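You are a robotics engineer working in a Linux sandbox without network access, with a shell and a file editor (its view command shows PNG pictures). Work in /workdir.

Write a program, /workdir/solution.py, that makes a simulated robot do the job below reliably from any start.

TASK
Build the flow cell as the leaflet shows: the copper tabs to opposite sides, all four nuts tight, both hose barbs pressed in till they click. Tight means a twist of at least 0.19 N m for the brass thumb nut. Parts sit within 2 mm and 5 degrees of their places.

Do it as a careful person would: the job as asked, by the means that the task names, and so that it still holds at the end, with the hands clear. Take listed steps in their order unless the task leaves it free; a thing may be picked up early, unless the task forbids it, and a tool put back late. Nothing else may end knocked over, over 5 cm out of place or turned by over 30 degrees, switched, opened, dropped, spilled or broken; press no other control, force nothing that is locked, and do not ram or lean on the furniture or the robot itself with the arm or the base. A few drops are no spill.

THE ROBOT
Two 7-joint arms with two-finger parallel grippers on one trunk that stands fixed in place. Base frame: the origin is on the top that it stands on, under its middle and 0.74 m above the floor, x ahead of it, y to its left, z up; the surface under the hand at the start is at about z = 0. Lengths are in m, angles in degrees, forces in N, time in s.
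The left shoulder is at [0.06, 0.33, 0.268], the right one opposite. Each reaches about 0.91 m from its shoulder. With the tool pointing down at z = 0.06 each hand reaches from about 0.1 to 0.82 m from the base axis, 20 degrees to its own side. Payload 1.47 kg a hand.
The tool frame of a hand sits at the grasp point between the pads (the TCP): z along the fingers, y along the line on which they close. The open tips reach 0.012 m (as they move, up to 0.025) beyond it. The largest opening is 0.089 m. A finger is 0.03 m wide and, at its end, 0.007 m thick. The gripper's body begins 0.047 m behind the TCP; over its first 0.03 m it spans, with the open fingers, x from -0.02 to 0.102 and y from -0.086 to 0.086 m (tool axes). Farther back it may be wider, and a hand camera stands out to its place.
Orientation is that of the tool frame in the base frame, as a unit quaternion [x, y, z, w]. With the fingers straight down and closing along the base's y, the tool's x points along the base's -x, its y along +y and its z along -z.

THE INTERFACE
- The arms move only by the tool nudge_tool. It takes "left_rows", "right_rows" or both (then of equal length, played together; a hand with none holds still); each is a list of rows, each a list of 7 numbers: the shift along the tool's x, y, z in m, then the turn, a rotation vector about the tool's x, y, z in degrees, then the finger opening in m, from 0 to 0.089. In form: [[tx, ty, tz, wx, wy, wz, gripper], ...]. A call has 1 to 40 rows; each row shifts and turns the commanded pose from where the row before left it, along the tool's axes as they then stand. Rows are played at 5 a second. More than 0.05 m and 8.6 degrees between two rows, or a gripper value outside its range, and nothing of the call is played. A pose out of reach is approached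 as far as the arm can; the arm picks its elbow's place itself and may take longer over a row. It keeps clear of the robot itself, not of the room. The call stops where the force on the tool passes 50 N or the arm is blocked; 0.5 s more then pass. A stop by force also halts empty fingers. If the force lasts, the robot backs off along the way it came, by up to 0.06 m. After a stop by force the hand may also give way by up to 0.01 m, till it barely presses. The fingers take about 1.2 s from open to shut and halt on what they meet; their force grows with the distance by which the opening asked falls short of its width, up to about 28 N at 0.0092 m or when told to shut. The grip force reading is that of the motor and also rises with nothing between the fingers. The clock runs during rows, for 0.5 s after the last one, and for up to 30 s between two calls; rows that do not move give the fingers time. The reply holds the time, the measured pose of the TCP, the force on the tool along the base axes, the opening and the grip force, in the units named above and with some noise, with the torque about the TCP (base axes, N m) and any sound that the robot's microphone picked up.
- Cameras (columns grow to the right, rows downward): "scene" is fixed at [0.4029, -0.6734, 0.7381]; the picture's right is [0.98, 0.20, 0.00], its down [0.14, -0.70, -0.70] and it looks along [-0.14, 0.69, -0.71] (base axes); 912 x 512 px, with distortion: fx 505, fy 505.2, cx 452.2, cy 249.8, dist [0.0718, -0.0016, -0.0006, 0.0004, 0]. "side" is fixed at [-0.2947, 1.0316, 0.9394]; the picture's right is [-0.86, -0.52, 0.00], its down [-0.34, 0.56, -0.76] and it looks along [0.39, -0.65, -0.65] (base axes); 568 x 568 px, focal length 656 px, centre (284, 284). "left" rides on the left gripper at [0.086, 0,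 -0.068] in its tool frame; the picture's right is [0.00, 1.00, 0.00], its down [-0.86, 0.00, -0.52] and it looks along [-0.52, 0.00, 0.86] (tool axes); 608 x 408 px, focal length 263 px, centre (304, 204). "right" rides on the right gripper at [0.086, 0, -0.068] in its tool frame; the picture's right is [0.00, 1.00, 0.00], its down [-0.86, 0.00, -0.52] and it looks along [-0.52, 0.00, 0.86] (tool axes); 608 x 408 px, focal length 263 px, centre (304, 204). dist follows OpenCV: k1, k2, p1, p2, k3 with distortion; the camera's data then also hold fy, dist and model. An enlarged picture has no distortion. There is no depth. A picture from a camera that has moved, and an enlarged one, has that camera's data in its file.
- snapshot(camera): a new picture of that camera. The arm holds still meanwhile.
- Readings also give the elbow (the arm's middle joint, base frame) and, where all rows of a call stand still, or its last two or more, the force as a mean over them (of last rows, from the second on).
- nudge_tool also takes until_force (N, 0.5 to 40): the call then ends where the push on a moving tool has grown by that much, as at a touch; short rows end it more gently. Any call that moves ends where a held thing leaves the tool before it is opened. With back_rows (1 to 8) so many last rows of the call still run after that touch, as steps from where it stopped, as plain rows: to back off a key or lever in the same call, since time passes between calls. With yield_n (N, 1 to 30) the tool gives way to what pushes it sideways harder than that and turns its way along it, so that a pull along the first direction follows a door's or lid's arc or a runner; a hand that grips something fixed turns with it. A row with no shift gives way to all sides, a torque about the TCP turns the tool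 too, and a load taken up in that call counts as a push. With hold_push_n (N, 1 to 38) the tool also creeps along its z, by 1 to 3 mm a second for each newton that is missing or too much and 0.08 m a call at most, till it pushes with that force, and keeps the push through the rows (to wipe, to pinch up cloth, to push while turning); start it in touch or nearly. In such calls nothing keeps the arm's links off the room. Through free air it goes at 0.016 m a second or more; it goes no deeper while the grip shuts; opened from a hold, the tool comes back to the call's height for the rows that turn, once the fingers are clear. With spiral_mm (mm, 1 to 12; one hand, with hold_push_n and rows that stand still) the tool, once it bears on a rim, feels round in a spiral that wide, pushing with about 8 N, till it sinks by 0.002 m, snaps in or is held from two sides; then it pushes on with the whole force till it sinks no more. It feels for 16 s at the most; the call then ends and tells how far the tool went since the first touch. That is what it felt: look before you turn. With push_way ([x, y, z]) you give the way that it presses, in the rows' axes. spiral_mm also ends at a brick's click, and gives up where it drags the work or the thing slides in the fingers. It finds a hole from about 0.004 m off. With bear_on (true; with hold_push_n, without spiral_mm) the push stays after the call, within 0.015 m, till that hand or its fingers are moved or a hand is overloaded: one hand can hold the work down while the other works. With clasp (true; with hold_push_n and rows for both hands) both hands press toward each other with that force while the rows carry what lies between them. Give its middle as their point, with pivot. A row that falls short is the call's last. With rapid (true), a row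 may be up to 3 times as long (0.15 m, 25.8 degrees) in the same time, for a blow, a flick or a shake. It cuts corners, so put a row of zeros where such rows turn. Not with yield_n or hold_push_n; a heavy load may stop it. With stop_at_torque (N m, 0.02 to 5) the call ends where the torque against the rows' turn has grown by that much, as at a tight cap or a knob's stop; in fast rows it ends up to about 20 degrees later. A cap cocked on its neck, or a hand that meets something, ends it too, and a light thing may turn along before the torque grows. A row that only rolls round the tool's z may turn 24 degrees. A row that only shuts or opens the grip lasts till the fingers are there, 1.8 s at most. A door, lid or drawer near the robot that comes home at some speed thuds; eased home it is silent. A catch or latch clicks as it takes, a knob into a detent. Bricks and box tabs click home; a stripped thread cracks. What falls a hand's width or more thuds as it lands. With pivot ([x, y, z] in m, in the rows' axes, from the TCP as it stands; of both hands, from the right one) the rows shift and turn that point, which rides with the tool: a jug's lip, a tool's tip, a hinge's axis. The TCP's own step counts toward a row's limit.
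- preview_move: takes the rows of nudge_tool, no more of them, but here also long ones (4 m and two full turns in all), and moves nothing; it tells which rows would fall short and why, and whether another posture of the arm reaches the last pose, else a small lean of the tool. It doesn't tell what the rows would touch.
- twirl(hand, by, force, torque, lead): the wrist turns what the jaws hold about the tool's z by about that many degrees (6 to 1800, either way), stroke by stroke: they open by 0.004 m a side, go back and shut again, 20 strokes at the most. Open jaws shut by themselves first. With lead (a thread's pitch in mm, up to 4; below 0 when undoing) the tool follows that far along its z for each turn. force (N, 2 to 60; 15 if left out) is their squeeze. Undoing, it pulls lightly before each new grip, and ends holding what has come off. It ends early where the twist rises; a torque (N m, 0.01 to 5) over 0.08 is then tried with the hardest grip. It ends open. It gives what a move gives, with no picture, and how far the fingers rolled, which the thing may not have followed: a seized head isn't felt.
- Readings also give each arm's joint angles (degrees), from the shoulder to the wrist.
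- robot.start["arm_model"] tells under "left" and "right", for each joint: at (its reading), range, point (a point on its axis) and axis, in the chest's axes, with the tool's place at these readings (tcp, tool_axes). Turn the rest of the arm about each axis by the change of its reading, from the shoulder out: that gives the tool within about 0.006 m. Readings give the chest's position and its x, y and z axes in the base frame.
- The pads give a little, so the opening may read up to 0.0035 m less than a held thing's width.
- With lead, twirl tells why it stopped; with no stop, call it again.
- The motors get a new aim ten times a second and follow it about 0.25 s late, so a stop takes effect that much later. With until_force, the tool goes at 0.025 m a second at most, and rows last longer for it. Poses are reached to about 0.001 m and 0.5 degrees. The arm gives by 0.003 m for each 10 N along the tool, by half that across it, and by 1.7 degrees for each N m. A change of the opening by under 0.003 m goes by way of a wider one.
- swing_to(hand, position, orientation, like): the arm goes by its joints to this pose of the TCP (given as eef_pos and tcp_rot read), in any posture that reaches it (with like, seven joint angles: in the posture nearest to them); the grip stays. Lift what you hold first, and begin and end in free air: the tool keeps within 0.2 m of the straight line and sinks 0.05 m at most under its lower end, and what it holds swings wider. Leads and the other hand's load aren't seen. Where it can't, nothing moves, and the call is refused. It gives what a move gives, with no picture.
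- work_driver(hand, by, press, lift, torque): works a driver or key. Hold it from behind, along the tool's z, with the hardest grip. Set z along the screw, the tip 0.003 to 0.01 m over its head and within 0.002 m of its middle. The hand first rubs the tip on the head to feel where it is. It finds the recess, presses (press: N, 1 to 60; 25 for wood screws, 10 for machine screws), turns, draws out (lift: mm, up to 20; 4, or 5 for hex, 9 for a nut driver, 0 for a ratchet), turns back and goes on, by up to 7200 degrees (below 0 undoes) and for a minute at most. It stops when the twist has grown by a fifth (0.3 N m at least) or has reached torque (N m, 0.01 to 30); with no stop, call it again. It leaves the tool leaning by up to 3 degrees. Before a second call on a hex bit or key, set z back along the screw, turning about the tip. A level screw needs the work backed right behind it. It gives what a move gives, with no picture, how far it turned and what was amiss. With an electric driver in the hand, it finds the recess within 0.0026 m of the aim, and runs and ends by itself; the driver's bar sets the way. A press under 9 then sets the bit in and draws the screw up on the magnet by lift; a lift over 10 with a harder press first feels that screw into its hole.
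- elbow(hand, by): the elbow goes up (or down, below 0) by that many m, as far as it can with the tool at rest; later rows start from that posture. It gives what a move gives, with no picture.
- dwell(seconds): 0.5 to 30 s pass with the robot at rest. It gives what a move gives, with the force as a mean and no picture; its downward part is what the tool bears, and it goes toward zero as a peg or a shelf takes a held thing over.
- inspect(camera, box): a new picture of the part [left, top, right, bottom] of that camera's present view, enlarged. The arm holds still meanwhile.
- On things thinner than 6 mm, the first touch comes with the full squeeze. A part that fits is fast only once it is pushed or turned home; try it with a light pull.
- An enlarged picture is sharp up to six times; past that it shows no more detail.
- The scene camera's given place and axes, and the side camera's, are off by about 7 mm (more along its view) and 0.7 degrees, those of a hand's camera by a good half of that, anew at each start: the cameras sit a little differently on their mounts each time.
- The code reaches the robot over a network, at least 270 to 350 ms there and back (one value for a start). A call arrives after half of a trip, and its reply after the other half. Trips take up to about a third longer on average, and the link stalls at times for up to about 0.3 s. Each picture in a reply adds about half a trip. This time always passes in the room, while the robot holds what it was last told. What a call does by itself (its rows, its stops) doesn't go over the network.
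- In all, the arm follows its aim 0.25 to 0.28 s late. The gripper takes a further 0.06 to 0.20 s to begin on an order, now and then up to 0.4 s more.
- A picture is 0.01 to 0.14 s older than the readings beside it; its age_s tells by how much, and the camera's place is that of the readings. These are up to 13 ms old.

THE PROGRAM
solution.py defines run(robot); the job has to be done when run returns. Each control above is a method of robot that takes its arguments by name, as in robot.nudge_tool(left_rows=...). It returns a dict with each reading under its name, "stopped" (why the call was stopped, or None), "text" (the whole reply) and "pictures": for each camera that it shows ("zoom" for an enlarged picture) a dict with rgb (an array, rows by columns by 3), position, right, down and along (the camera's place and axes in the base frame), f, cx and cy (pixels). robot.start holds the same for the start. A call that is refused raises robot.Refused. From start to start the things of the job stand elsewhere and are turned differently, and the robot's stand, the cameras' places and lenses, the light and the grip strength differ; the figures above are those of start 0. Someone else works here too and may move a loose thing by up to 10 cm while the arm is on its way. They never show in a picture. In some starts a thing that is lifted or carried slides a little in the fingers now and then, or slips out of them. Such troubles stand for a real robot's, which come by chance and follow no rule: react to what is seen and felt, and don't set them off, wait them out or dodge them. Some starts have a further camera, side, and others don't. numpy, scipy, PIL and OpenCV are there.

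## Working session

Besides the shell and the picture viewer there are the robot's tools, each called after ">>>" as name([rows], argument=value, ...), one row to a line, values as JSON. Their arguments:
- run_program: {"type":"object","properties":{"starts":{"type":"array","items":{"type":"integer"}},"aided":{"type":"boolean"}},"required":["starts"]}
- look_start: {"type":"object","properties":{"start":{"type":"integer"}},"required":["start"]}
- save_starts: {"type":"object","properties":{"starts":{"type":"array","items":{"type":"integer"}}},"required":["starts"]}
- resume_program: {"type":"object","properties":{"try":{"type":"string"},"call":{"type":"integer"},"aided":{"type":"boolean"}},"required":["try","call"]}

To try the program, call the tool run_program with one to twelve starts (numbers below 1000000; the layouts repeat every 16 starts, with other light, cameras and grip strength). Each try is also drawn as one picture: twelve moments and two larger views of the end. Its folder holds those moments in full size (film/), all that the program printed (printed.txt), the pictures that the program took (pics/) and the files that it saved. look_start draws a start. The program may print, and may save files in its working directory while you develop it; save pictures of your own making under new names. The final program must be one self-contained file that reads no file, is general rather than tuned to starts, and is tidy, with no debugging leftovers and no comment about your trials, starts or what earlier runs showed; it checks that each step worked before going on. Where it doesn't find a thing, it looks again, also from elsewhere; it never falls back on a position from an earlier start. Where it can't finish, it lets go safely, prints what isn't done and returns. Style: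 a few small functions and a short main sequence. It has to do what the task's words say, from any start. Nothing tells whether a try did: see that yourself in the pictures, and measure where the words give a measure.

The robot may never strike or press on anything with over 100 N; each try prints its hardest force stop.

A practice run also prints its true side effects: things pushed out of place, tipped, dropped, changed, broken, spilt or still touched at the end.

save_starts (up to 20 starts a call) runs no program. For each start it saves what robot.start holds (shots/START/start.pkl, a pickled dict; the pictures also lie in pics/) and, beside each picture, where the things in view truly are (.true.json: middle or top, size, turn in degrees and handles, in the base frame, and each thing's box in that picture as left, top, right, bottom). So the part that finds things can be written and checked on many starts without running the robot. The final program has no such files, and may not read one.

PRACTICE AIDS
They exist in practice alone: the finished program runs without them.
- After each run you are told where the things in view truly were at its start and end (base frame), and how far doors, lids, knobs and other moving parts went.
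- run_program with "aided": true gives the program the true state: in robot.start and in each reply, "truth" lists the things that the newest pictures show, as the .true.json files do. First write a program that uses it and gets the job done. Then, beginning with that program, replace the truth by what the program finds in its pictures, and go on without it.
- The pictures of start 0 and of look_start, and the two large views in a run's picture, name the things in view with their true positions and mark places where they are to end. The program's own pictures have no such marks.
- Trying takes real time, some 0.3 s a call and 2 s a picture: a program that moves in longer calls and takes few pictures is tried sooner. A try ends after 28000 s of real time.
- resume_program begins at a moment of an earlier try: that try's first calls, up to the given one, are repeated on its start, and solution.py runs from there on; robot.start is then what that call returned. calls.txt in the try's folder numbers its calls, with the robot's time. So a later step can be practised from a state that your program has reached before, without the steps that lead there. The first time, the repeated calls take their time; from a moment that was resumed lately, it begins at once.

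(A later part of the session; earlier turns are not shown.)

```bash
cd /workdir && cat smoke.sh; cat mock.py | head -70; grep -v "     . " /tmp/m/log.txt | tail -32 | cut -c1-160
```

```text
mkdir -p /tmp/m && cd /tmp/m && rm -f log.txt *.jpg *.pkl && python3 -c "
import sys,re;sys.path.insert(0,'/workdir')
from mock import Mock
s=open('/workdir/solution.py').read()
s=re.sub(r'(share|seen) (>|<|<=) \.\d+',r'\1 \2 -1',s).replace('apart(pose, thing.pose) > .003','0').replace('def in_place(bench, thing, seat):','def in_place(bench, thing, seat):\n    return apart(bench.base.pose@seat,thing.pose)<.03').replace('lens=hand.lens','lens=None')
open('s.py','w').write(s)
exec(compile(s,'s.py','exec'));run(Mock(${1:-0}))"
# kinematic stand-in for smoke tests: no physics; pictures are a flat map of the bench
import pickle,numpy as np,sys,cv2,os
from scipy.spatial.transform import Rotation as Rot
class Mock:
    class Refused(Exception): pass
    def __init__(s,n):
        s.start=pickle.load(open(f'/workdir/shots/{n}/start.pkl','rb'));s.r={k:v for k,v in s.start.items() if k not in('pictures','arm_model')};s.r['stopped']=None
        f=f'/tmp/flat{n}.npy'
        if not os.path.exists(f):
            import dev as D
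            vs=D.tinted(n);G=D.level((.35,0),(.5,1.2),.001)+.012*D.Z;a=b=0
            for v in vs: w=v.trust(G)[...,None]**4;a=a+w*D.sample(v.rgb,v.project(G));b=b+w
            np.save(f,(a/(b+1e-9)).astype('u1'))
        s.flat=np.load(f);s.m={}
        for h in('left','right'):
            p,R=s.pose(h);c=s.start['pictures'][h];s.m[h]=(R.T@(c['position']-p),R.T@np.c_[c['right'],c['down'],c['along']])
    def pose(s,h): return np.array(s.r[h+'_eef_pos']),Rot.from_quat(s.r[h+'_tcp_rot']).as_matrix()
    def nudge_tool(s,left_rows=None,right_rows=None,**kw):
        for h,rows in(('left',left_rows),('right',right_rows)):
            if not rows: continue
            assert len(rows)<=40
            p=np.array(s.r[h+'_eef_pos']);R=Rot.from_quat(s.r[h+'_tcp_rot'])
            for r in rows:
                assert np.linalg.norm(r[:3])<=.05 and np.linalg.norm(r[3:6])<=8.6 and 0<=r[6]<=.089,r
                p=p+R.apply(r[:3]);R=R*Rot.from_rotvec(r[3:6],degrees=True)
            s.r[h+'_eef_pos']=list(p);s.r[h+'_tcp_rot']=list(R.as_quat())
            if r[6]: s.r[h+'_gripper_width']=s.w=r[6]
            else: s.r[h+'_gripper_width']=s.w-.01
        return dict(s.r)
    def preview_move(s,**kw): return dict(text='every row is in reach')
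    def swing_to(s,hand,position,orientation,like):
        s.r[hand+'_eef_pos']=position;s.r[hand+'_tcp_rot']=orientation;s.r[hand+'_joint angles']=like;return dict(s.r)
    def pic(s,h,box=(0,0,608,408)):
        p,R=s.pose(h);p,R=p+R@s.m[h][0],R@s.m[h][1];k=608/(box[2]-box[0]);f,cx,cy=263.4*k,(304-box[0])*k,(204-box[1])*k
        u,v=np.meshgrid(np.arange(608)+.5,np.arange(408)+.5);d=np.dstack([(u-cx)/f,(v-cy)/f,u*0+1])@R.T;q=p+d*((.012-p[2])/np.minimum(d[...,2:],-1e-3))
        rgb=cv2.remap(s.flat,np.float32((q[...,1]+1.2)*1e3),np.float32((q[...,0]+.15)*1e3),1)
        return dict(rgb=rgb,position=p,right=R[:,0],down=R[:,1],along=R[:,2],f=f,cx=cx,cy=cy)
    def snapshot(s,camera): return dict(pictures={camera:s.pic(camera)})
    def inspect(s,camera,box): return dict(pictures={'zoom':s.pic(camera,box)})
    def twirl(s,**kw): return dict(s.r,text='',stopped='the twist',**{'fingers rolled':2400 if kw['torque']<.1 else 20})
    def dwell(s,**kw): return dict(s.r)
824 0s sighted nut [[-0.419 (355.0 207.5 0.0 y0.0 t0.0)] [-0.310 (415.0 135.0 0.0 y0.0 t0.0)] [-0.257 (427.5 85.0 0.0 y0.0 t0.0)]]
825 0s measured [[(357.3 207.9 -0.1 y119.6 t56.4) 0.240 nut]]
828 0s sighted nut [[-0.417 (355.0 205.0 0.0 y0.0 t0.0)] [-0.309 (415.0 135.0 0.0 y0.0 t0.0)] [-0.246 (427.5 80.0 0.0 y0.0 t0.0)]]
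829 0s measured [[(348.8 208.3 11.7 y1.2 t46.5) 0.370 nut]]
832 0s sighted nut [[-0.417 (352.5 205.0 0.0 y0.0 t0.0)] [-0.312 (415.0 135.0 0.0 y0.0 t0.0)] [-0.249 (425.0 80.0 0.0 y0.0 t0.0)]]
833 0s measured [[(355.7 212.5 6.8 y-178.7 t45.3) 0.449 nut]]
833 0s plan right (2.3 -2.3 35.4 y135.0 t15.0) (328.9 214.2 30.1 y-44.5 t36.0)
836 0s hover (355.6 212.4 6.8 y-178.7 t45.3) 0.033
839 0s early 0.000
845 0s mark (95.3 128.9 0.0 y49.4 t0.0) 0.212
845 0s cell nut (-57.3 18.5 112.1 y-174.8 t7.0) 0.321 moved 1.013
847 0s mark (77.0 128.7 0.0 y44.8 t0.0) 0.267
847 0s cell nut (-37.3 19.5 104.8 y-175.3 t2.2) 0.259 moved 7.134
849 0s entry (-52.4 33.2 89.5 y180.0 t0.0) [0. 0.]
850 0s seated (-52.4 33.2 84.9 y180.0 t0.0) False
854 0s mark (61.6 131.0 0.0 y39.0 t0.0) 0.314
854 0s cell nut (-47.4 23.2 95.0 y179.5 t4.0) 0.288 moved 9.755
860 0s mark (61.6 131.0 0.0 y39.0 t0.0) 0
860 0s cell nut (51.9 36.6 91.1 y-0.0 t2.9) 0.069 moved 4.230
863 0s twirl 
865 0s TROUBLE turning a nut no hand gets at it
865 0s TROUBLE turning a nut no hand gets at it
865 0s TROUBLE turning a nut no hand gets at it
865 0s TROUBLE turning a nut no hand gets at it
865 0s TROUBLE turning a nut no hand gets at it
865 0s TROUBLE turning a nut no hand gets at it
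865 0s TROUBLE turning a nut no hand gets at it
865 0s TROUBLE turning a nut no hand gets at it
865 0s TROUBLE turning a nut no hand gets at it
865 0s TROUBLE turning a nut no hand gets at it
865 0s TROUBLE turning a nut no hand gets at it
865 0s TROUBLE turning a nut no hand gets at it
```

>>> run_program(starts=[0,2,4,9,15])

```text
start 0: the program ran to its end; ended at 2861 s after 1136 calls; force stops 0; side effects: none; picture: runs/023_start0/film.png
truly, at the start (base frame, m): current collector middle [0.458, 0.421, 0.016], turned -2.0 degrees; graphite plate middle [0.34, 0.547, 0.006], turned 158.0 degrees; gasket middle [0.438, 0.251, 0.015], turned -2.0 degrees; membrane frame middle [0.179, 0.512, 0.016], turned 13.0 degrees; gasket middle [0.237, 0.264, 0.015], turned 13.0 degrees; graphite plate middle [0.595, 0.442, 0.006], turned -164.0 degrees; current collector middle [0.456, 0.336, 0.016], turned -2.0 degrees; insulator plate middle [0.198, 0.429, 0.017], turned 13.0 degrees; end plate middle [0.155, -0.167, 0.013], turned 130.0 degrees; spring washer middle [0.467, 0.172, 0.004], turned -32.0 degrees; spring washer middle [0.488, 0.011, 0.004], turned -104.0 degrees; spring washer middle [0.493, -0.073, 0.004], turned -111.0 degrees; spring washer middle [0.25, -0.038, 0.004], turned -32.0 degrees; brass thumb nut middle [0.413, 0.136, 0.007], turned 14.0 degrees; brass thumb nut middle [0.354, 0.204, 0.007], turned -172.0 degrees; brass thumb nut middle [0.423, 0.084, 0.007], turned 14.0 degrees
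truly, at the end (base frame, m): current collector middle [0.31, 0.095, 0.02], turned 90.0 degrees; graphite plate middle [0.31, 0.08, 0.048], turned -90.0 degrees; gasket middle [0.31, 0.08, 0.041], turned 90.0 degrees; membrane frame middle [0.31, 0.079, 0.038], turned 90.0 degrees; gasket middle [0.31, 0.08, 0.035], turned -90.0 degrees; graphite plate middle [0.31, 0.08, 0.028], turned -90.0 degrees; current collector middle [0.31, 0.065, 0.056], turned -90.0 degrees; insulator plate middle [0.31, 0.08, 0.06], turned -91.0 degrees; end plate middle [0.31, 0.08, 0.075], turned 90.0 degrees; spring washer middle [0.344, 0.132, 0.078], turned -118.0 degrees; spring washer middle [0.343, 0.028, 0.078], turned -156.0 degrees; spring washer middle [0.276, 0.132, 0.078], turned -168.0 degrees; spring washer middle [0.276, 0.028, 0.078], turned -29.0 degrees; brass thumb nut middle [0.277, 0.028, 0.089], turned -133.0 degrees; brass thumb nut middle [0.343, 0.132, 0.089], turned -106.0 degrees; brass thumb nut middle [0.343, 0.028, 0.089], turned 150.0 degrees
putting in the washer: it does not go in
putting in the nut: it is not seen in its place
turning a nut: it is not down (the twist at the wrist rose to the torque asked for)
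turning a nut: the base is not made out
turning a nut: it is not down (the twist at the wrist rose to the torque asked for)
turning a nut: the fingers do not get round it
turning a nut: the base is not made out
turning a nut: the fingers do not get round it
turning a nut: the fingers do not get round it
turning a nut: the base is not made out
turning a nut: the fingers do not get round it
turning a nut: the fingers do not get round it
turning a nut: the base is not made out
The flow cell is built.

start 2: the program ran to its end; ended at 3271 s after 1507 calls; force stops 0; side effects: none; picture: runs/023_start2/film.png
truly, at the start (base frame, m): current collector middle [0.431, 0.58, 0.016], turned 3.0 degrees; graphite plate middle [0.465, 0.641, 0.016], turned 107.0 degrees; gasket middle [0.426, 0.41, 0.015], turned 3.0 degrees; membrane frame middle [0.159, 0.665, 0.016], turned 23.0 degrees; gasket middle [0.261, 0.431, 0.026], turned 23.0 degrees; graphite plate middle [0.293, 0.45, 0.021], turned 27.0 degrees; current collector middle [0.436, 0.496, 0.016], turned 3.0 degrees; insulator plate middle [0.192, 0.587, 0.017], turned 23.0 degrees; end plate middle [0.162, -0.065, 0.013], turned 20.0 degrees; spring washer middle [0.188, 0.077, 0.004], turned 20.0 degrees; spring washer middle [0.31, 0.029, 0.004], turned 20.0 degrees; spring washer middle [0.396, 0.257, 0.004], turned 33.0 degrees; spring washer middle [0.257, 0.122, 0.004], turned -6.0 degrees; brass thumb nut middle [0.334, 0.154, 0.007], turned -88.0 degrees; brass thumb nut middle [0.47, -0.192, 0.007], turned 161.0 degrees; brass thumb nut middle [0.46, 0.24, 0.007], turned 144.0 degrees
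truly, at the end (base frame, m): current collector middle [0.31, 0.295, 0.021], turned 90.0 degrees; graphite plate middle [0.31, 0.28, 0.049], turned -90.0 degrees; gasket middle [0.31, 0.28, 0.035], turned 90.0 degrees; membrane frame middle [0.31, 0.28, 0.038], turned 90.0 degrees; gasket middle [0.31, 0.28, 0.041], turned -90.0 degrees; graphite plate middle [0.31, 0.28, 0.028], turned 90.0 degrees; current collector middle [0.31, 0.265, 0.056], turned -90.0 degrees; end plate middle [0.311, 0.281, 0.077], turned 90.0 degrees; spring washer middle [0.278, 0.333, 0.08], turned -83.0 degrees; spring washer middle [0.343, 0.331, 0.08], turned 58.0 degrees; spring washer middle [0.278, 0.229, 0.08], turned -158.0 degrees; spring washer middle [0.342, 0.228, 0.08], turned 81.0 degrees; brass thumb nut middle [0.277, 0.228, 0.09], turned -101.0 degrees; brass thumb nut middle [0.277, 0.332, 0.09], turned 70.0 degrees; brass thumb nut middle [0.343, 0.228, 0.09], turned -90.0 degrees; brass thumb nut middle [0.343, 0.332, 0.09], turned -35.0 degrees
putting in the collector: it is not seen in its place
putting in the washer: it does not go in
putting in the washer: it does not go in
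putting in the washer: it does not go in
putting in the nut: it does not go in
putting in the nut: it does not go in
putting in the nut: it does not go in
putting in the nut: it is not seen in its place
putting in the nut: it has moved
turning a nut: it is not down (the twist at the wrist rose to the torque asked for)
turning a nut: it is not down (the twist at the wrist rose to the torque asked for)
turning a nut: the base is not made out
turning a nut: it is not down (the twist at the wrist rose to the torque asked for)
The flow cell is built.

start 4: the program ran to its end; ended at 910 s after 501 calls; force stops 0; side effects: none; picture: runs/023_start4/film.png
truly, at the start (base frame, m): current collector middle [0.402, 0.428, 0.016], turned -4.0 degrees; graphite plate middle [0.119, 0.066, 0.006], turned -81.0 degrees; gasket middle [0.377, 0.259, 0.015], turned -4.0 degrees; membrane frame middle [0.215, 0.528, 0.016], turned -5.0 degrees; gasket middle [0.191, 0.275, 0.015], turned -5.0 degrees; graphite plate middle [0.358, 0.268, 0.023], turned -161.0 degrees; current collector middle [0.397, 0.343, 0.016], turned -4.0 degrees; insulator plate middle [0.207, 0.444, 0.017], turned -5.0 degrees; end plate middle [0.17, -0.143, 0.013], turned -51.0 degrees; spring washer middle [0.568, -0.231, 0.004], turned -1.0 degrees; spring washer middle [0.385, 0.058, 0.004], turned 25.0 degrees; spring washer middle [0.34, -0.269, 0.015], turned 142.0 degrees; spring washer middle [0.273, -0.121, 0.004], turned -144.0 degrees; brass thumb nut middle [0.429, 0.046, 0.007], turned -154.0 degrees; brass thumb nut middle [0.459, -0.18, 0.007], turned -110.0 degrees; brass thumb nut middle [0.403, -0.009, 0.007], turned 18.0 degrees
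truly, at the end (base frame, m): current collector middle [0.272, 0.132, 0.038], turned 110.0 degrees; graphite plate middle [0.119, 0.066, 0.006], turned -81.0 degrees; gasket middle [0.377, 0.259, 0.015], turned -4.0 degrees; membrane frame middle [0.215, 0.528, 0.016], turned -5.0 degrees; gasket middle [0.191, 0.275, 0.015], turned -5.0 degrees; graphite plate middle [0.376, 0.141, 0.006], turned 124.0 degrees; current collector middle [0.413, -0.32, 0.009], turned -29.0 degrees; insulator plate middle [0.207, 0.444, 0.017], turned -5.0 degrees; end plate middle [0.17, -0.143, 0.013], turned -51.0 degrees; spring washer middle [0.568, -0.231, 0.004], turned -1.0 degrees; spring washer middle [0.385, 0.058, 0.004], turned 25.0 degrees; spring washer middle [0.34, -0.269, 0.015], turned 142.0 degrees; spring washer middle [0.273, -0.121, 0.004], turned -144.0 degrees; brass thumb nut middle [0.429, 0.046, 0.007], turned -154.0 degrees; brass thumb nut middle [0.459, -0.18, 0.007], turned -110.0 degrees; brass thumb nut middle [0.403, -0.009, 0.007], turned 18.0 degrees
uncovering the parts: the right hand was stopped in row 13 (right hand): the held thing left the tool; the commanded pose is now the measured one
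putting in the collector: the left hand was stopped in row 15 (left hand): the held thing left the tool; the commanded pose is now the measured one
putting in the collector: no hand gets at it
putting in the collector: it has moved
putting in the collector: it is not where it seemed to be
putting in the collector: it does not go down
putting in the collector: it does not go down
putting in the collector: it does not go down
putting in the collector: it does not go down
putting in the collector: it does not go down
putting in the collector: it does not go down
putting in the collector: it does not go down
putting in the collector: the right hand was stopped in row 10 (right hand): the held thing left the tool; the commanded pose is now the measured one
Stopped: putting in the collector did not work. Not put in: collector, graphite, gasket, membrane, gasket, graphite, collector, insulator, end plate, washer, washer, washer, washer, nut, nut, nut, nut, barb, barb. The nuts are not tight.

start 9: the program ran to its end; ended at 3098 s after 1292 calls; force stops 0; side effects: none; picture: runs/023_start9/film.png
truly, at the start (base frame, m): current collector middle [0.344, 0.647, 0.016], turned 2.0 degrees; graphite plate middle [0.337, 0.475, 0.023], turned -53.0 degrees; gasket middle [0.334, 0.477, 0.015], turned 2.0 degrees; membrane frame middle [0.083, 0.714, 0.016], turned 22.0 degrees; gasket middle [0.179, 0.477, 0.015], turned 22.0 degrees; graphite plate middle [0.561, 0.668, 0.006], turned -100.0 degrees; current collector middle [0.346, 0.562, 0.016], turned 2.0 degrees; insulator plate middle [0.115, 0.635, 0.017], turned 22.0 degrees; end plate middle [0.223, 0.082, 0.013], turned -166.0 degrees; spring washer middle [0.13, 0.401, 0.004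], turned 154.0 degrees; spring washer middle [0.463, -0.048, 0.004], turned -3.0 degrees; spring washer middle [0.362, 0.371, 0.004], turned -115.0 degrees; spring washer middle [0.369, -0.164, 0.004], turned 110.0 degrees; brass thumb nut middle [0.519, 0.014, 0.007], turned -129.0 degrees; brass thumb nut middle [0.374, 0.276, 0.007], turned -89.0 degrees; brass thumb nut middle [0.331, -0.003, 0.018], turned -134.0 degrees
truly, at the end (base frame, m): current collector middle [0.26, 0.316, 0.056], turned -90.0 degrees; graphite plate middle [0.26, 0.33, 0.049], turned -90.0 degrees; gasket middle [0.26, 0.33, 0.035], turned 90.0 degrees; membrane frame middle [0.26, 0.331, 0.039], turned -90.0 degrees; gasket middle [0.26, 0.331, 0.042], turned -90.0 degrees; graphite plate middle [0.26, 0.33, 0.028], turned 90.0 degrees; current collector middle [0.26, 0.345, 0.021], turned 91.0 degrees; insulator plate middle [0.26, 0.331, 0.06], turned 90.0 degrees; end plate middle [0.261, 0.33, 0.076], turned 90.0 degrees; spring washer middle [0.228, 0.278, 0.078], turned 89.0 degrees; spring washer middle [0.227, 0.383, 0.08], turned 176.0 degrees; spring washer middle [0.293, 0.383, 0.08], turned -65.0 degrees; spring washer middle [0.294, 0.278, 0.078], turned 143.0 degrees; brass thumb nut middle [0.227, 0.382, 0.09], turned 91.0 degrees; brass thumb nut middle [0.293, 0.382, 0.09], turned -4.0 degrees; brass thumb nut middle [0.293, 0.278, 0.088], turned 54.0 degrees
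putting in the collector: the left hand finds no way
putting in the end plate: the fingers missed it
putting in the washer: no hand gets at it
putting in the washer: no hand gets at it
putting in the washer: no hand gets at it
putting in the washer: no hand gets at it
putting in the washer: it is not seen in its place
putting in the nut: it does not go in
putting in the nut: it is not seen in its place
turning a nut: it is not down (the twist at the wrist rose to the torque asked for)
putting in the barb: it is not seen in its place
putting in the barb: it does not go in
The flow cell is built.

start 15: the program ran to its end; ended at 1996 s after 1180 calls; force stops 0; side effects: none; picture: runs/023_start15/film.png
truly, at the start (base frame, m): current collector middle [0.301, 0.807, 0.016], turned 10.0 degrees; graphite plate middle [0.309, 0.792, 0.023], turned -154.0 degrees; gasket middle [0.315, 0.637, 0.015], turned 10.0 degrees; membrane frame middle [0.139, 0.865, 0.016], turned 10.0 degrees; gasket middle [0.181, 0.614, 0.015], turned 11.0 degrees; graphite plate middle [0.251, 0.636, 0.023], turned -146.0 degrees; current collector middle [0.315, 0.723, 0.016], turned 10.0 degrees; insulator plate middle [0.153, 0.781, 0.017], turned 10.0 degrees; end plate middle [0.212, 0.227, 0.013], turned -142.0 degrees; spring washer middle [0.381, 0.291, 0.015], turned 157.0 degrees; spring washer middle [0.438, 0.384, 0.004], turned 0.0 degrees; spring washer middle [0.324, 0.156, 0.004], turned -124.0 degrees; spring washer middle [0.305, 0.085, 0.004], turned -85.0 degrees; brass thumb nut middle [0.623, 0.191, 0.007], turned -13.0 degrees; brass thumb nut middle [0.532, 0.18, 0.007], turned 93.0 degrees; brass thumb nut middle [0.474, 0.279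, 0.012], turned 26.0 degrees
truly, at the end (base frame, m): current collector middle [0.31, 0.466, 0.056], turned -90.0 degrees; graphite plate middle [0.309, 0.48, 0.028], turned -90.0 degrees; gasket middle [0.31, 0.48, 0.041], turned -90.0 degrees; membrane frame middle [0.31, 0.481, 0.038], turned -90.0 degrees; gasket middle [0.309, 0.481, 0.035], turned 90.0 degrees; graphite plate middle [0.309, 0.48, 0.049], turned 90.0 degrees; current collector middle [0.31, 0.495, 0.021], turned 91.0 degrees; insulator plate middle [0.31, 0.48, 0.06], turned 90.0 degrees; end plate middle [0.309, 0.481, 0.076], turned -90.0 degrees; spring washer middle [0.278, 0.428, 0.079], turned -168.0 degrees; spring washer middle [0.343, 0.428, 0.079], turned 71.0 degrees; spring washer middle [0.277, 0.533, 0.079], turned -55.0 degrees; spring washer middle [0.343, 0.532, 0.079], turned -60.0 degrees; brass thumb nut middle [0.276, 0.532, 0.095], turned 22.0 degrees; brass thumb nut middle [0.347, 0.447, 0.083], turned -52.0 degrees; brass thumb nut middle [0.474, 0.279, 0.012], turned 25.0 degrees
putting in the washer: it does not go in
putting in the nut: it is not seen in its place
putting in the nut: no hand gets at it
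putting in the nut: it has moved
putting in the nut: it has moved
putting in the nut: it is not seen in its place
putting in the nut: it has moved
putting in the nut: the base is not made out
putting in the nut: it has moved
putting in the nut: it has moved
putting in the nut: it is not where it seemed to be
putting in the nut: no hand gets at it
putting in the nut: no hand gets at it
putting in the nut: it has moved
putting in the nut: the fingers meet something beside it
putting in the nut: it has moved
putting in the nut: it has moved
putting in the nut: it has moved
putting in the nut: no hand gets at it
putting in the nut: the fingers meet something beside it
Stopped: putting in the nut did not work. Not put in: nut, nut, barb, barb. The nuts are not tight.
```

```bash
cd /workdir && grep -v -E "     . (nudge|elbow|swing)|sighted|listed" runs/023_start0/log.txt | awk '/==== end plate/{f=1} f' | grep -v -E "^[0-9]+ [0-9]+s (twirl|preview)" | cut -c1-130 | awk '/ twirl /{exit} {print}' | sed -E 's/^([0-9]+) [0-9]+s/\1/' | head -170
```

```text
350 ==== end plate (155.0 -167.5 0.0 y132.0 t0.0)
360 measured [[(154.9 -166.9 0.3 y129.6 t0.0) 0.939 end plate]]
360 plan right (-3.3 0.0 41.0 y180.0 t15.0) (157.1 -169.4 41.3 y-50.4 t15.0)
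363 hover (154.9 -167.5 0.1 y129.6 t0.3) 0.898
366 early -0.327
372 mark (308.8 80.1 -0.0 y90.3 t0.0) 0.545
372 cell end plate (-0.8 -1.3 109.2 y-0.1 t0.9) 0.890 moved 1.430
374 mark (309.2 80.5 -0.0 y89.9 t0.0) 0.909
374 cell end plate (0.8 0.1 100.2 y0.2 t0.9) 0.883 moved 0.276
378 entry (-0.5 -0.2 90.3 y-0.3 t0.3) [0. 0.]
380 seated (0.2 0.4 63.7 y-0.0 t0.2) False
384 mark (309.5 80.2 -0.0 y90.2 t0.0) 0.857
384 cell end plate (-0.2 0.3 63.8 y-0.3 t0.4) 0.876 moved 0.894
384 ==== washer (492.5 -75.0 0.0 y0.0 t0.0)
392 measured [[(493.1 -73.3 -0.2 y97.6 t0.0) 0.981 washer] [(502.4 -72.3 -8.5 y-175.3 t44.1) 0.427 barb]]
392 plan right (0.0 0.0 26.0 y75.0 t0.0) (493.1 -73.3 25.8 y172.6 t0.0)
395 hover (493.0 -73.0 0.5 y97.6 t0.0) 1.000
398 early -0.567
404 mark (310.1 79.6 -0.0 y90.1 t0.0) 0.796
404 cell washer (52.3 32.3 112.4 y-39.6 t0.3) 0.981 moved 1.505
406 mark (310.2 79.6 -0.0 y90.1 t0.0) 0.779
406 cell washer (52.7 33.7 100.7 y-40.2 t0.4) 0.940 moved 0.407
408 entry (51.8 33.8 89.5 y-40.2 t0.1) [0. 0.]
410 seated (52.3 33.6 74.4 y-39.7 t0.0) False
414 mark (309.8 79.7 -0.0 y90.0 t0.0) 0.792
414 cell washer (52.9 33.7 75.1 y-40.0 t0.5) 0.957 moved 1.129
414 ==== washer (487.5 10.0 0.0 y0.0 t0.0)
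422 measured [[(487.4 10.4 -0.2 y70.4 t0.0) 0.991 washer] [(494.3 6.5 -9.1 y148.4 t34.5) 0.451 barb]]
422 plan right (0.0 0.0 26.0 y90.0 t0.0) (487.4 10.4 25.8 y160.4 t0.0)
425 hover (487.2 10.7 0.4 y70.4 t0.0) 1.000
428 early 1.304
435 mark (309.6 80.3 -0.0 y89.9 t0.0) 0.735
435 cell washer (-54.4 -34.5 110.4 y-80.3 t0.7) 0.926 moved 1.524
437 mark (309.1 80.3 -0.0 y90.6 t0.0) 0.825
437 cell washer (-53.1 -33.3 99.8 y-80.9 t0.8) 0.944 moved 0.914
440 entry (-51.8 -33.9 93.8 y-80.2 t0.0) [0. 0.]
442 mark (309.1 80.2 0.0 y90.4 t0.0) 0.828
442 cell washer (-52.2 -32.5 101.1 y-80.0 t2.0) 0.870 moved 0.998
446 entry (-50.8 -33.3 93.7 y-80.0 t0.0) [0. 0.]
448 mark (309.1 80.4 -0.0 y90.4 t0.0) 0.837
448 cell washer (-53.4 -33.5 100.8 y-83.7 t8.2) 0.958 moved 0.549
451 entry (-52.1 -33.3 93.8 y-80.1 t0.1) [0.8 0. ]
453 mark (309.6 79.9 -0.0 y90.0 t0.0) 0.863
453 cell washer (-51.6 -33.0 100.5 y-79.4 t0.9) 0.750 moved 0.228
457 entry (-52.8 -32.8 89.7 y-79.8 t0.0) [-0.8  0. ]
459 seated (-52.1 -32.8 75.1 y-80.4 t0.1) False
463 mark (309.5 80.2 -0.0 y90.0 t0.0) 0.794
463 cell washer (-51.6 -33.5 74.8 y-79.9 t0.2) 0.894 moved 1.149
463 ==== washer (467.5 170.0 0.0 y0.0 t0.0)
473 measured [[(466.1 171.3 -0.2 y61.2 t0.0) 0.972 washer] [(470.2 158.1 -4.2 y103.5 t61.7) 0.370 barb]]
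473 plan left (0.0 0.0 26.0 y180.0 t0.0) (466.1 171.3 25.8 y-118.8 t0.0)
476 hover (466.4 171.4 -0.2 y61.2 t0.0) 0.926
479 early -0.366
485 mark (309.5 79.1 -0.0 y90.2 t0.0) 0.721
485 cell washer (54.4 -35.4 110.6 y-20.2 t0.5) 0.944 moved 3.423
487 mark (309.0 78.9 -0.0 y89.5 t0.0) 0.800
487 cell washer (52.2 -33.8 100.5 y-19.6 t0.2) 0.959 moved 0.428
489 entry (52.5 -33.6 93.1 y-20.0 t0.2) [0. 0.]
491 mark (308.8 78.9 -0.0 y89.4 t0.0) 0.770
491 cell washer (53.5 -32.0 100.0 y-19.9 t0.4) 0.944 moved 0.384
495 entry (51.8 -34.6 93.0 y-19.9 t0.0) [0. 0.]
497 mark (309.9 79.4 0.0 y90.6 t0.0) 0.676
497 cell washer (50.7 -32.7 100.4 y-21.2 t0.3) 0.980 moved 0.292
500 entry (52.5 -34.4 92.7 y-20.4 t0.2) [0.8 0. ]
502 mark (309.6 79.1 0.0 y90.2 t0.0) 0.774
502 cell washer (52.0 -32.9 100.9 y-19.4 t0.3) 0.939 moved 0.061
504 entry (52.1 -34.3 92.8 y-19.8 t0.2) [-0.8  0. ]
506 mark (309.6 79.2 -0.0 y90.1 t0.0) 0.772
506 cell washer (51.3 -33.1 100.4 y-19.9 t0.3) 0.938 moved 0.792
508 entry (52.1 -33.3 92.9 y-19.8 t0.3) [0.  0.8]
510 mark (308.8 78.8 -0.0 y89.5 t0.0) 0.738
510 cell washer (52.4 -33.0 101.0 y-19.4 t0.9) 0.840 moved 0.789
512 entry (52.2 -34.1 93.1 y-20.2 t0.0) [ 0.  -0.8]
512 TROUBLE putting in the washer it does not go in
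515 set down [1.672 (300.0 -90.0 0.0 y150.0 t0.0)]
522 ==== washer (301.4 -89.7 -1.2 y150.1 t0.1)
530 measured [[(301.7 -90.2 -0.6 y-123.8 t0.0) 1.000 washer] [(299.2 -78.5 -9.3 y-80.2 t50.8) 0.403 barb]]
530 plan left (0.0 0.0 26.0 y-30.0 t0.0) (301.7 -90.2 25.4 y-153.8 t0.0)
533 hover (302.0 -90.5 -0.1 y-123.9 t0.1) 0.962
536 early 0.108
542 mark (309.1 79.7 0.0 y90.0 t0.0) 0.688
542 cell washer (49.2 -32.2 113.1 y-20.6 t0.1) 0.867 moved 2.984
544 mark (309.1 79.7 0.0 y89.8 t0.0) 0.664
544 cell washer (51.4 -32.7 101.1 y-19.9 t0.6) 0.902 moved 0.614
546 entry (52.2 -34.4 94.4 y-19.9 t0.0) [0. 0.]
548 mark (309.2 79.8 0.0 y89.8 t0.0) 0.648
548 cell washer (52.2 -32.6 100.3 y-19.9 t0.9) 0.927 moved 0.577
552 entry (52.2 -33.3 93.9 y-20.0 t0.0) [0. 0.]
554 mark (309.1 79.6 0.0 y89.8 t0.0) 0.655
554 cell washer (53.7 -33.2 101.1 y-19.9 t1.6) 0.825 moved 0.489
558 entry (53.6 -33.9 94.2 y-19.9 t0.0) [0.8 0. ]
560 mark (309.3 79.7 0.0 y89.7 t0.0) 0.647
560 cell washer (52.0 -32.8 101.0 y-19.8 t1.5) 0.881 moved 0.434
564 entry (51.3 -32.8 94.0 y-20.0 t0.2) [-0.8  0. ]
566 mark (309.3 79.7 0.0 y89.8 t0.0) 0.654
566 cell washer (52.1 -33.7 100.4 y-20.6 t1.9) 0.900 moved 0.578
570 entry (52.2 -31.6 90.0 y-20.0 t0.1) [0.  0.8]
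572 seated (51.7 -32.5 74.6 y-19.9 t0.1) False
576 mark (309.2 79.9 0.0 y89.8 t0.0) 0.743
576 cell washer (52.1 -33.4 74.6 y-20.1 t0.3) 0.844 moved 0.422
576 ==== washer (250.0 -40.0 0.0 y0.0 t0.0)
584 measured [[(249.7 -38.3 -0.1 y-93.3 t0.0) 0.991 washer] [(234.0 -38.7 -10.9 y-6.7 t44.3) 0.391 barb]]
584 plan left (0.0 0.0 26.0 y-30.0 t0.0) (249.7 -38.3 25.9 y-123.3 t0.0)
587 hover (249.9 -38.7 -0.0 y-93.3 t0.1) 0.944
590 early -0.397
596 mark (310.1 79.5 -0.0 y89.6 t0.0) 0.736
596 cell washer (-50.7 33.6 110.9 y-179.9 t0.4) 0.962 moved 1.322
598 mark (310.2 79.7 -0.0 y89.7 t0.0) 0.757
598 cell washer (-51.9 33.5 101.1 y-180.0 t0.5) 0.957 moved 0.684
600 entry (-51.7 33.4 93.4 y-180.0 t0.1) [0. 0.]
602 mark (310.0 79.7 -0.0 y89.7 t0.0) 0.770
602 cell washer (-54.1 33.4 101.5 y180.0 t1.0) 0.830 moved 1.108
605 entry (-52.8 32.9 94.4 y180.0 t0.0) [0. 0.]
607 mark (310.2 79.7 -0.0 y89.8 t0.0) 0.775
607 cell washer (-52.1 32.7 99.8 y-179.9 t1.3) 0.904 moved 0.385
609 entry (-51.2 33.4 89.9 y-179.9 t0.0) [0.8 0. ]
611 seated (-52.4 33.3 74.6 y-179.9 t0.1) False
615 mark (310.1 79.5 -0.0 y89.8 t0.0) 0.792
615 cell washer (-52.3 33.2 73.8 y-179.9 t0.4) 0.872 moved 1.169
615 ==== nut (142.5 55.0 0.0 y0.0 t0.0)
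625 measured [[(143.2 54.7 -0.2 y163.0 t0.0) 0.883 nut]]
625 plan right (0.0 0.0 32.4 y150.0 t0.0) (143.2 54.7 32.2 y-47.0 t0.0)
628 hover (142.8 55.0 -0.7 y163.0 t0.2) 0.915
631 early -0.897
637 mark (310.0 79.7 -0.0 y90.1 t0.0) 0.606
637 cell nut (50.5 32.7 110.7 y-100.7 t0.5) 0.772 moved 2.208
639 mark (310.3 79.5 -0.0 y90.1 t0.0) 0.664
639 cell nut (52.2 33.1 100.4 y-100.3 t0.5) 0.864 moved 0.920
643 entry (51.6 33.1 93.9 y-99.8 t0.1) [0. 0.]
645 mark (310.1 79.4 0.0 y90.1 t0.0) 0.646
645 cell nut (52.5 33.4 99.6 y-100.3 t0.2) 0.898 moved 0.725
647 entry (53.9 33.2 93.0 y-100.3 t0.1) [0. 0.]
649 mark (310.2 79.8 0.0 y90.1 t0.0) 0.650
649 cell nut (52.2 33.6 99.6 y-100.0 t0.2) 0.839 moved 0.389
651 entry (53.9 32.9 92.9 y-100.0 t0.0) [0.8 0. ]
653 mark (310.2 79.6 0.0 y90.1 t0.0) 0.642
653 cell nut (52.9 33.5 102.4 y-100.0 t2.0) 0.847 moved 1.672
655 entry (51.3 32.3 89.6 y-100.0 t0.1) [-0.8  0. ]
656 seated (51.1 32.1 88.1 y-100.1 t0.1) False
660 mark (309.7 79.5 -0.0 y90.2 t0.0) 0.617
660 cell nut (52.8 33.4 89.1 y-99.9 t0.8) 0.831 moved 0.909
660 ==== nut (422.5 82.5 0.0 y0.0 t0.0)
668 measured [[(422.8 83.3 -0.1 y83.2 t0.0) 0.798 nut]]
668 plan left (0.0 0.0 32.4 y-75.0 t0.0) (422.8 83.3 32.2 y8.2 t0.0)
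673 hover (422.7 83.7 -0.4 y83.1 t0.1) 0.881
676 early -0.446
682 mark (309.0 80.0 -0.0 y90.2 t0.0) 0.912
682 cell nut (-50.8 -33.6 108.9 y-140.2 t0.6) 0.736 moved 3.207
684 mark (309.3 79.7 -0.0 y90.2 t0.0) 0.922
684 cell nut (-52.7 -33.8 100.4 y-140.1 t0.3) 0.712 moved 0.815
686 entry (-52.8 -33.1 92.7 y-140.1 t0.0) [0. 0.]
688 mark (309.1 79.7 -0.0 y90.2 t0.0) 0.934
688 cell nut (-51.2 -33.7 99.8 y-139.6 t1.6) 0.702 moved 0.579
691 entry (-53.1 -33.1 92.8 y-140.2 t0.2) [0. 0.]
693 mark (309.1 79.6 -0.0 y90.2 t0.0) 0.918
693 cell nut (-52.3 -31.3 101.2 y-139.6 t1.3) 0.780 moved 1.217
695 entry (-51.5 -33.9 88.4 y-140.1 t0.0) [0.8 0. ]
696 seated (-51.3 -33.5 87.3 y-140.0 t0.0) False
700 mark (309.0 79.7 -0.0 y90.3 t0.0) 0.787
700 cell nut (-51.3 -33.7 86.0 y-140.2 t1.0) 0.763 moved 2.960
700 TROUBLE putting in the nut it is not seen in its place
700 ==== nut (343.0 28.6 86.0 y-49.8 t0.0)
708 measured [[(342.6 27.1 88.5 y144.5 t0.0) 0.729 nut]]
708 ==== nut (355.0 202.5 0.0 y0.0 t0.0)
718 measured [[(354.2 203.5 -0.1 y128.7 t0.0) 0.832 nut]]
718 plan right (0.0 0.0 32.4 y-75.0 t0.0) (354.2 203.5 32.2 y53.7 t0.0)
721 hover (353.5 203.3 -0.6 y128.7 t0.2) 0.932
724 early -0.850
730 mark (309.3 80.0 0.0 y90.1 t0.0) 0.569
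730 cell nut (55.0 -31.7 110.7 y-79.5 t0.3) 0.746 moved 2.738
```

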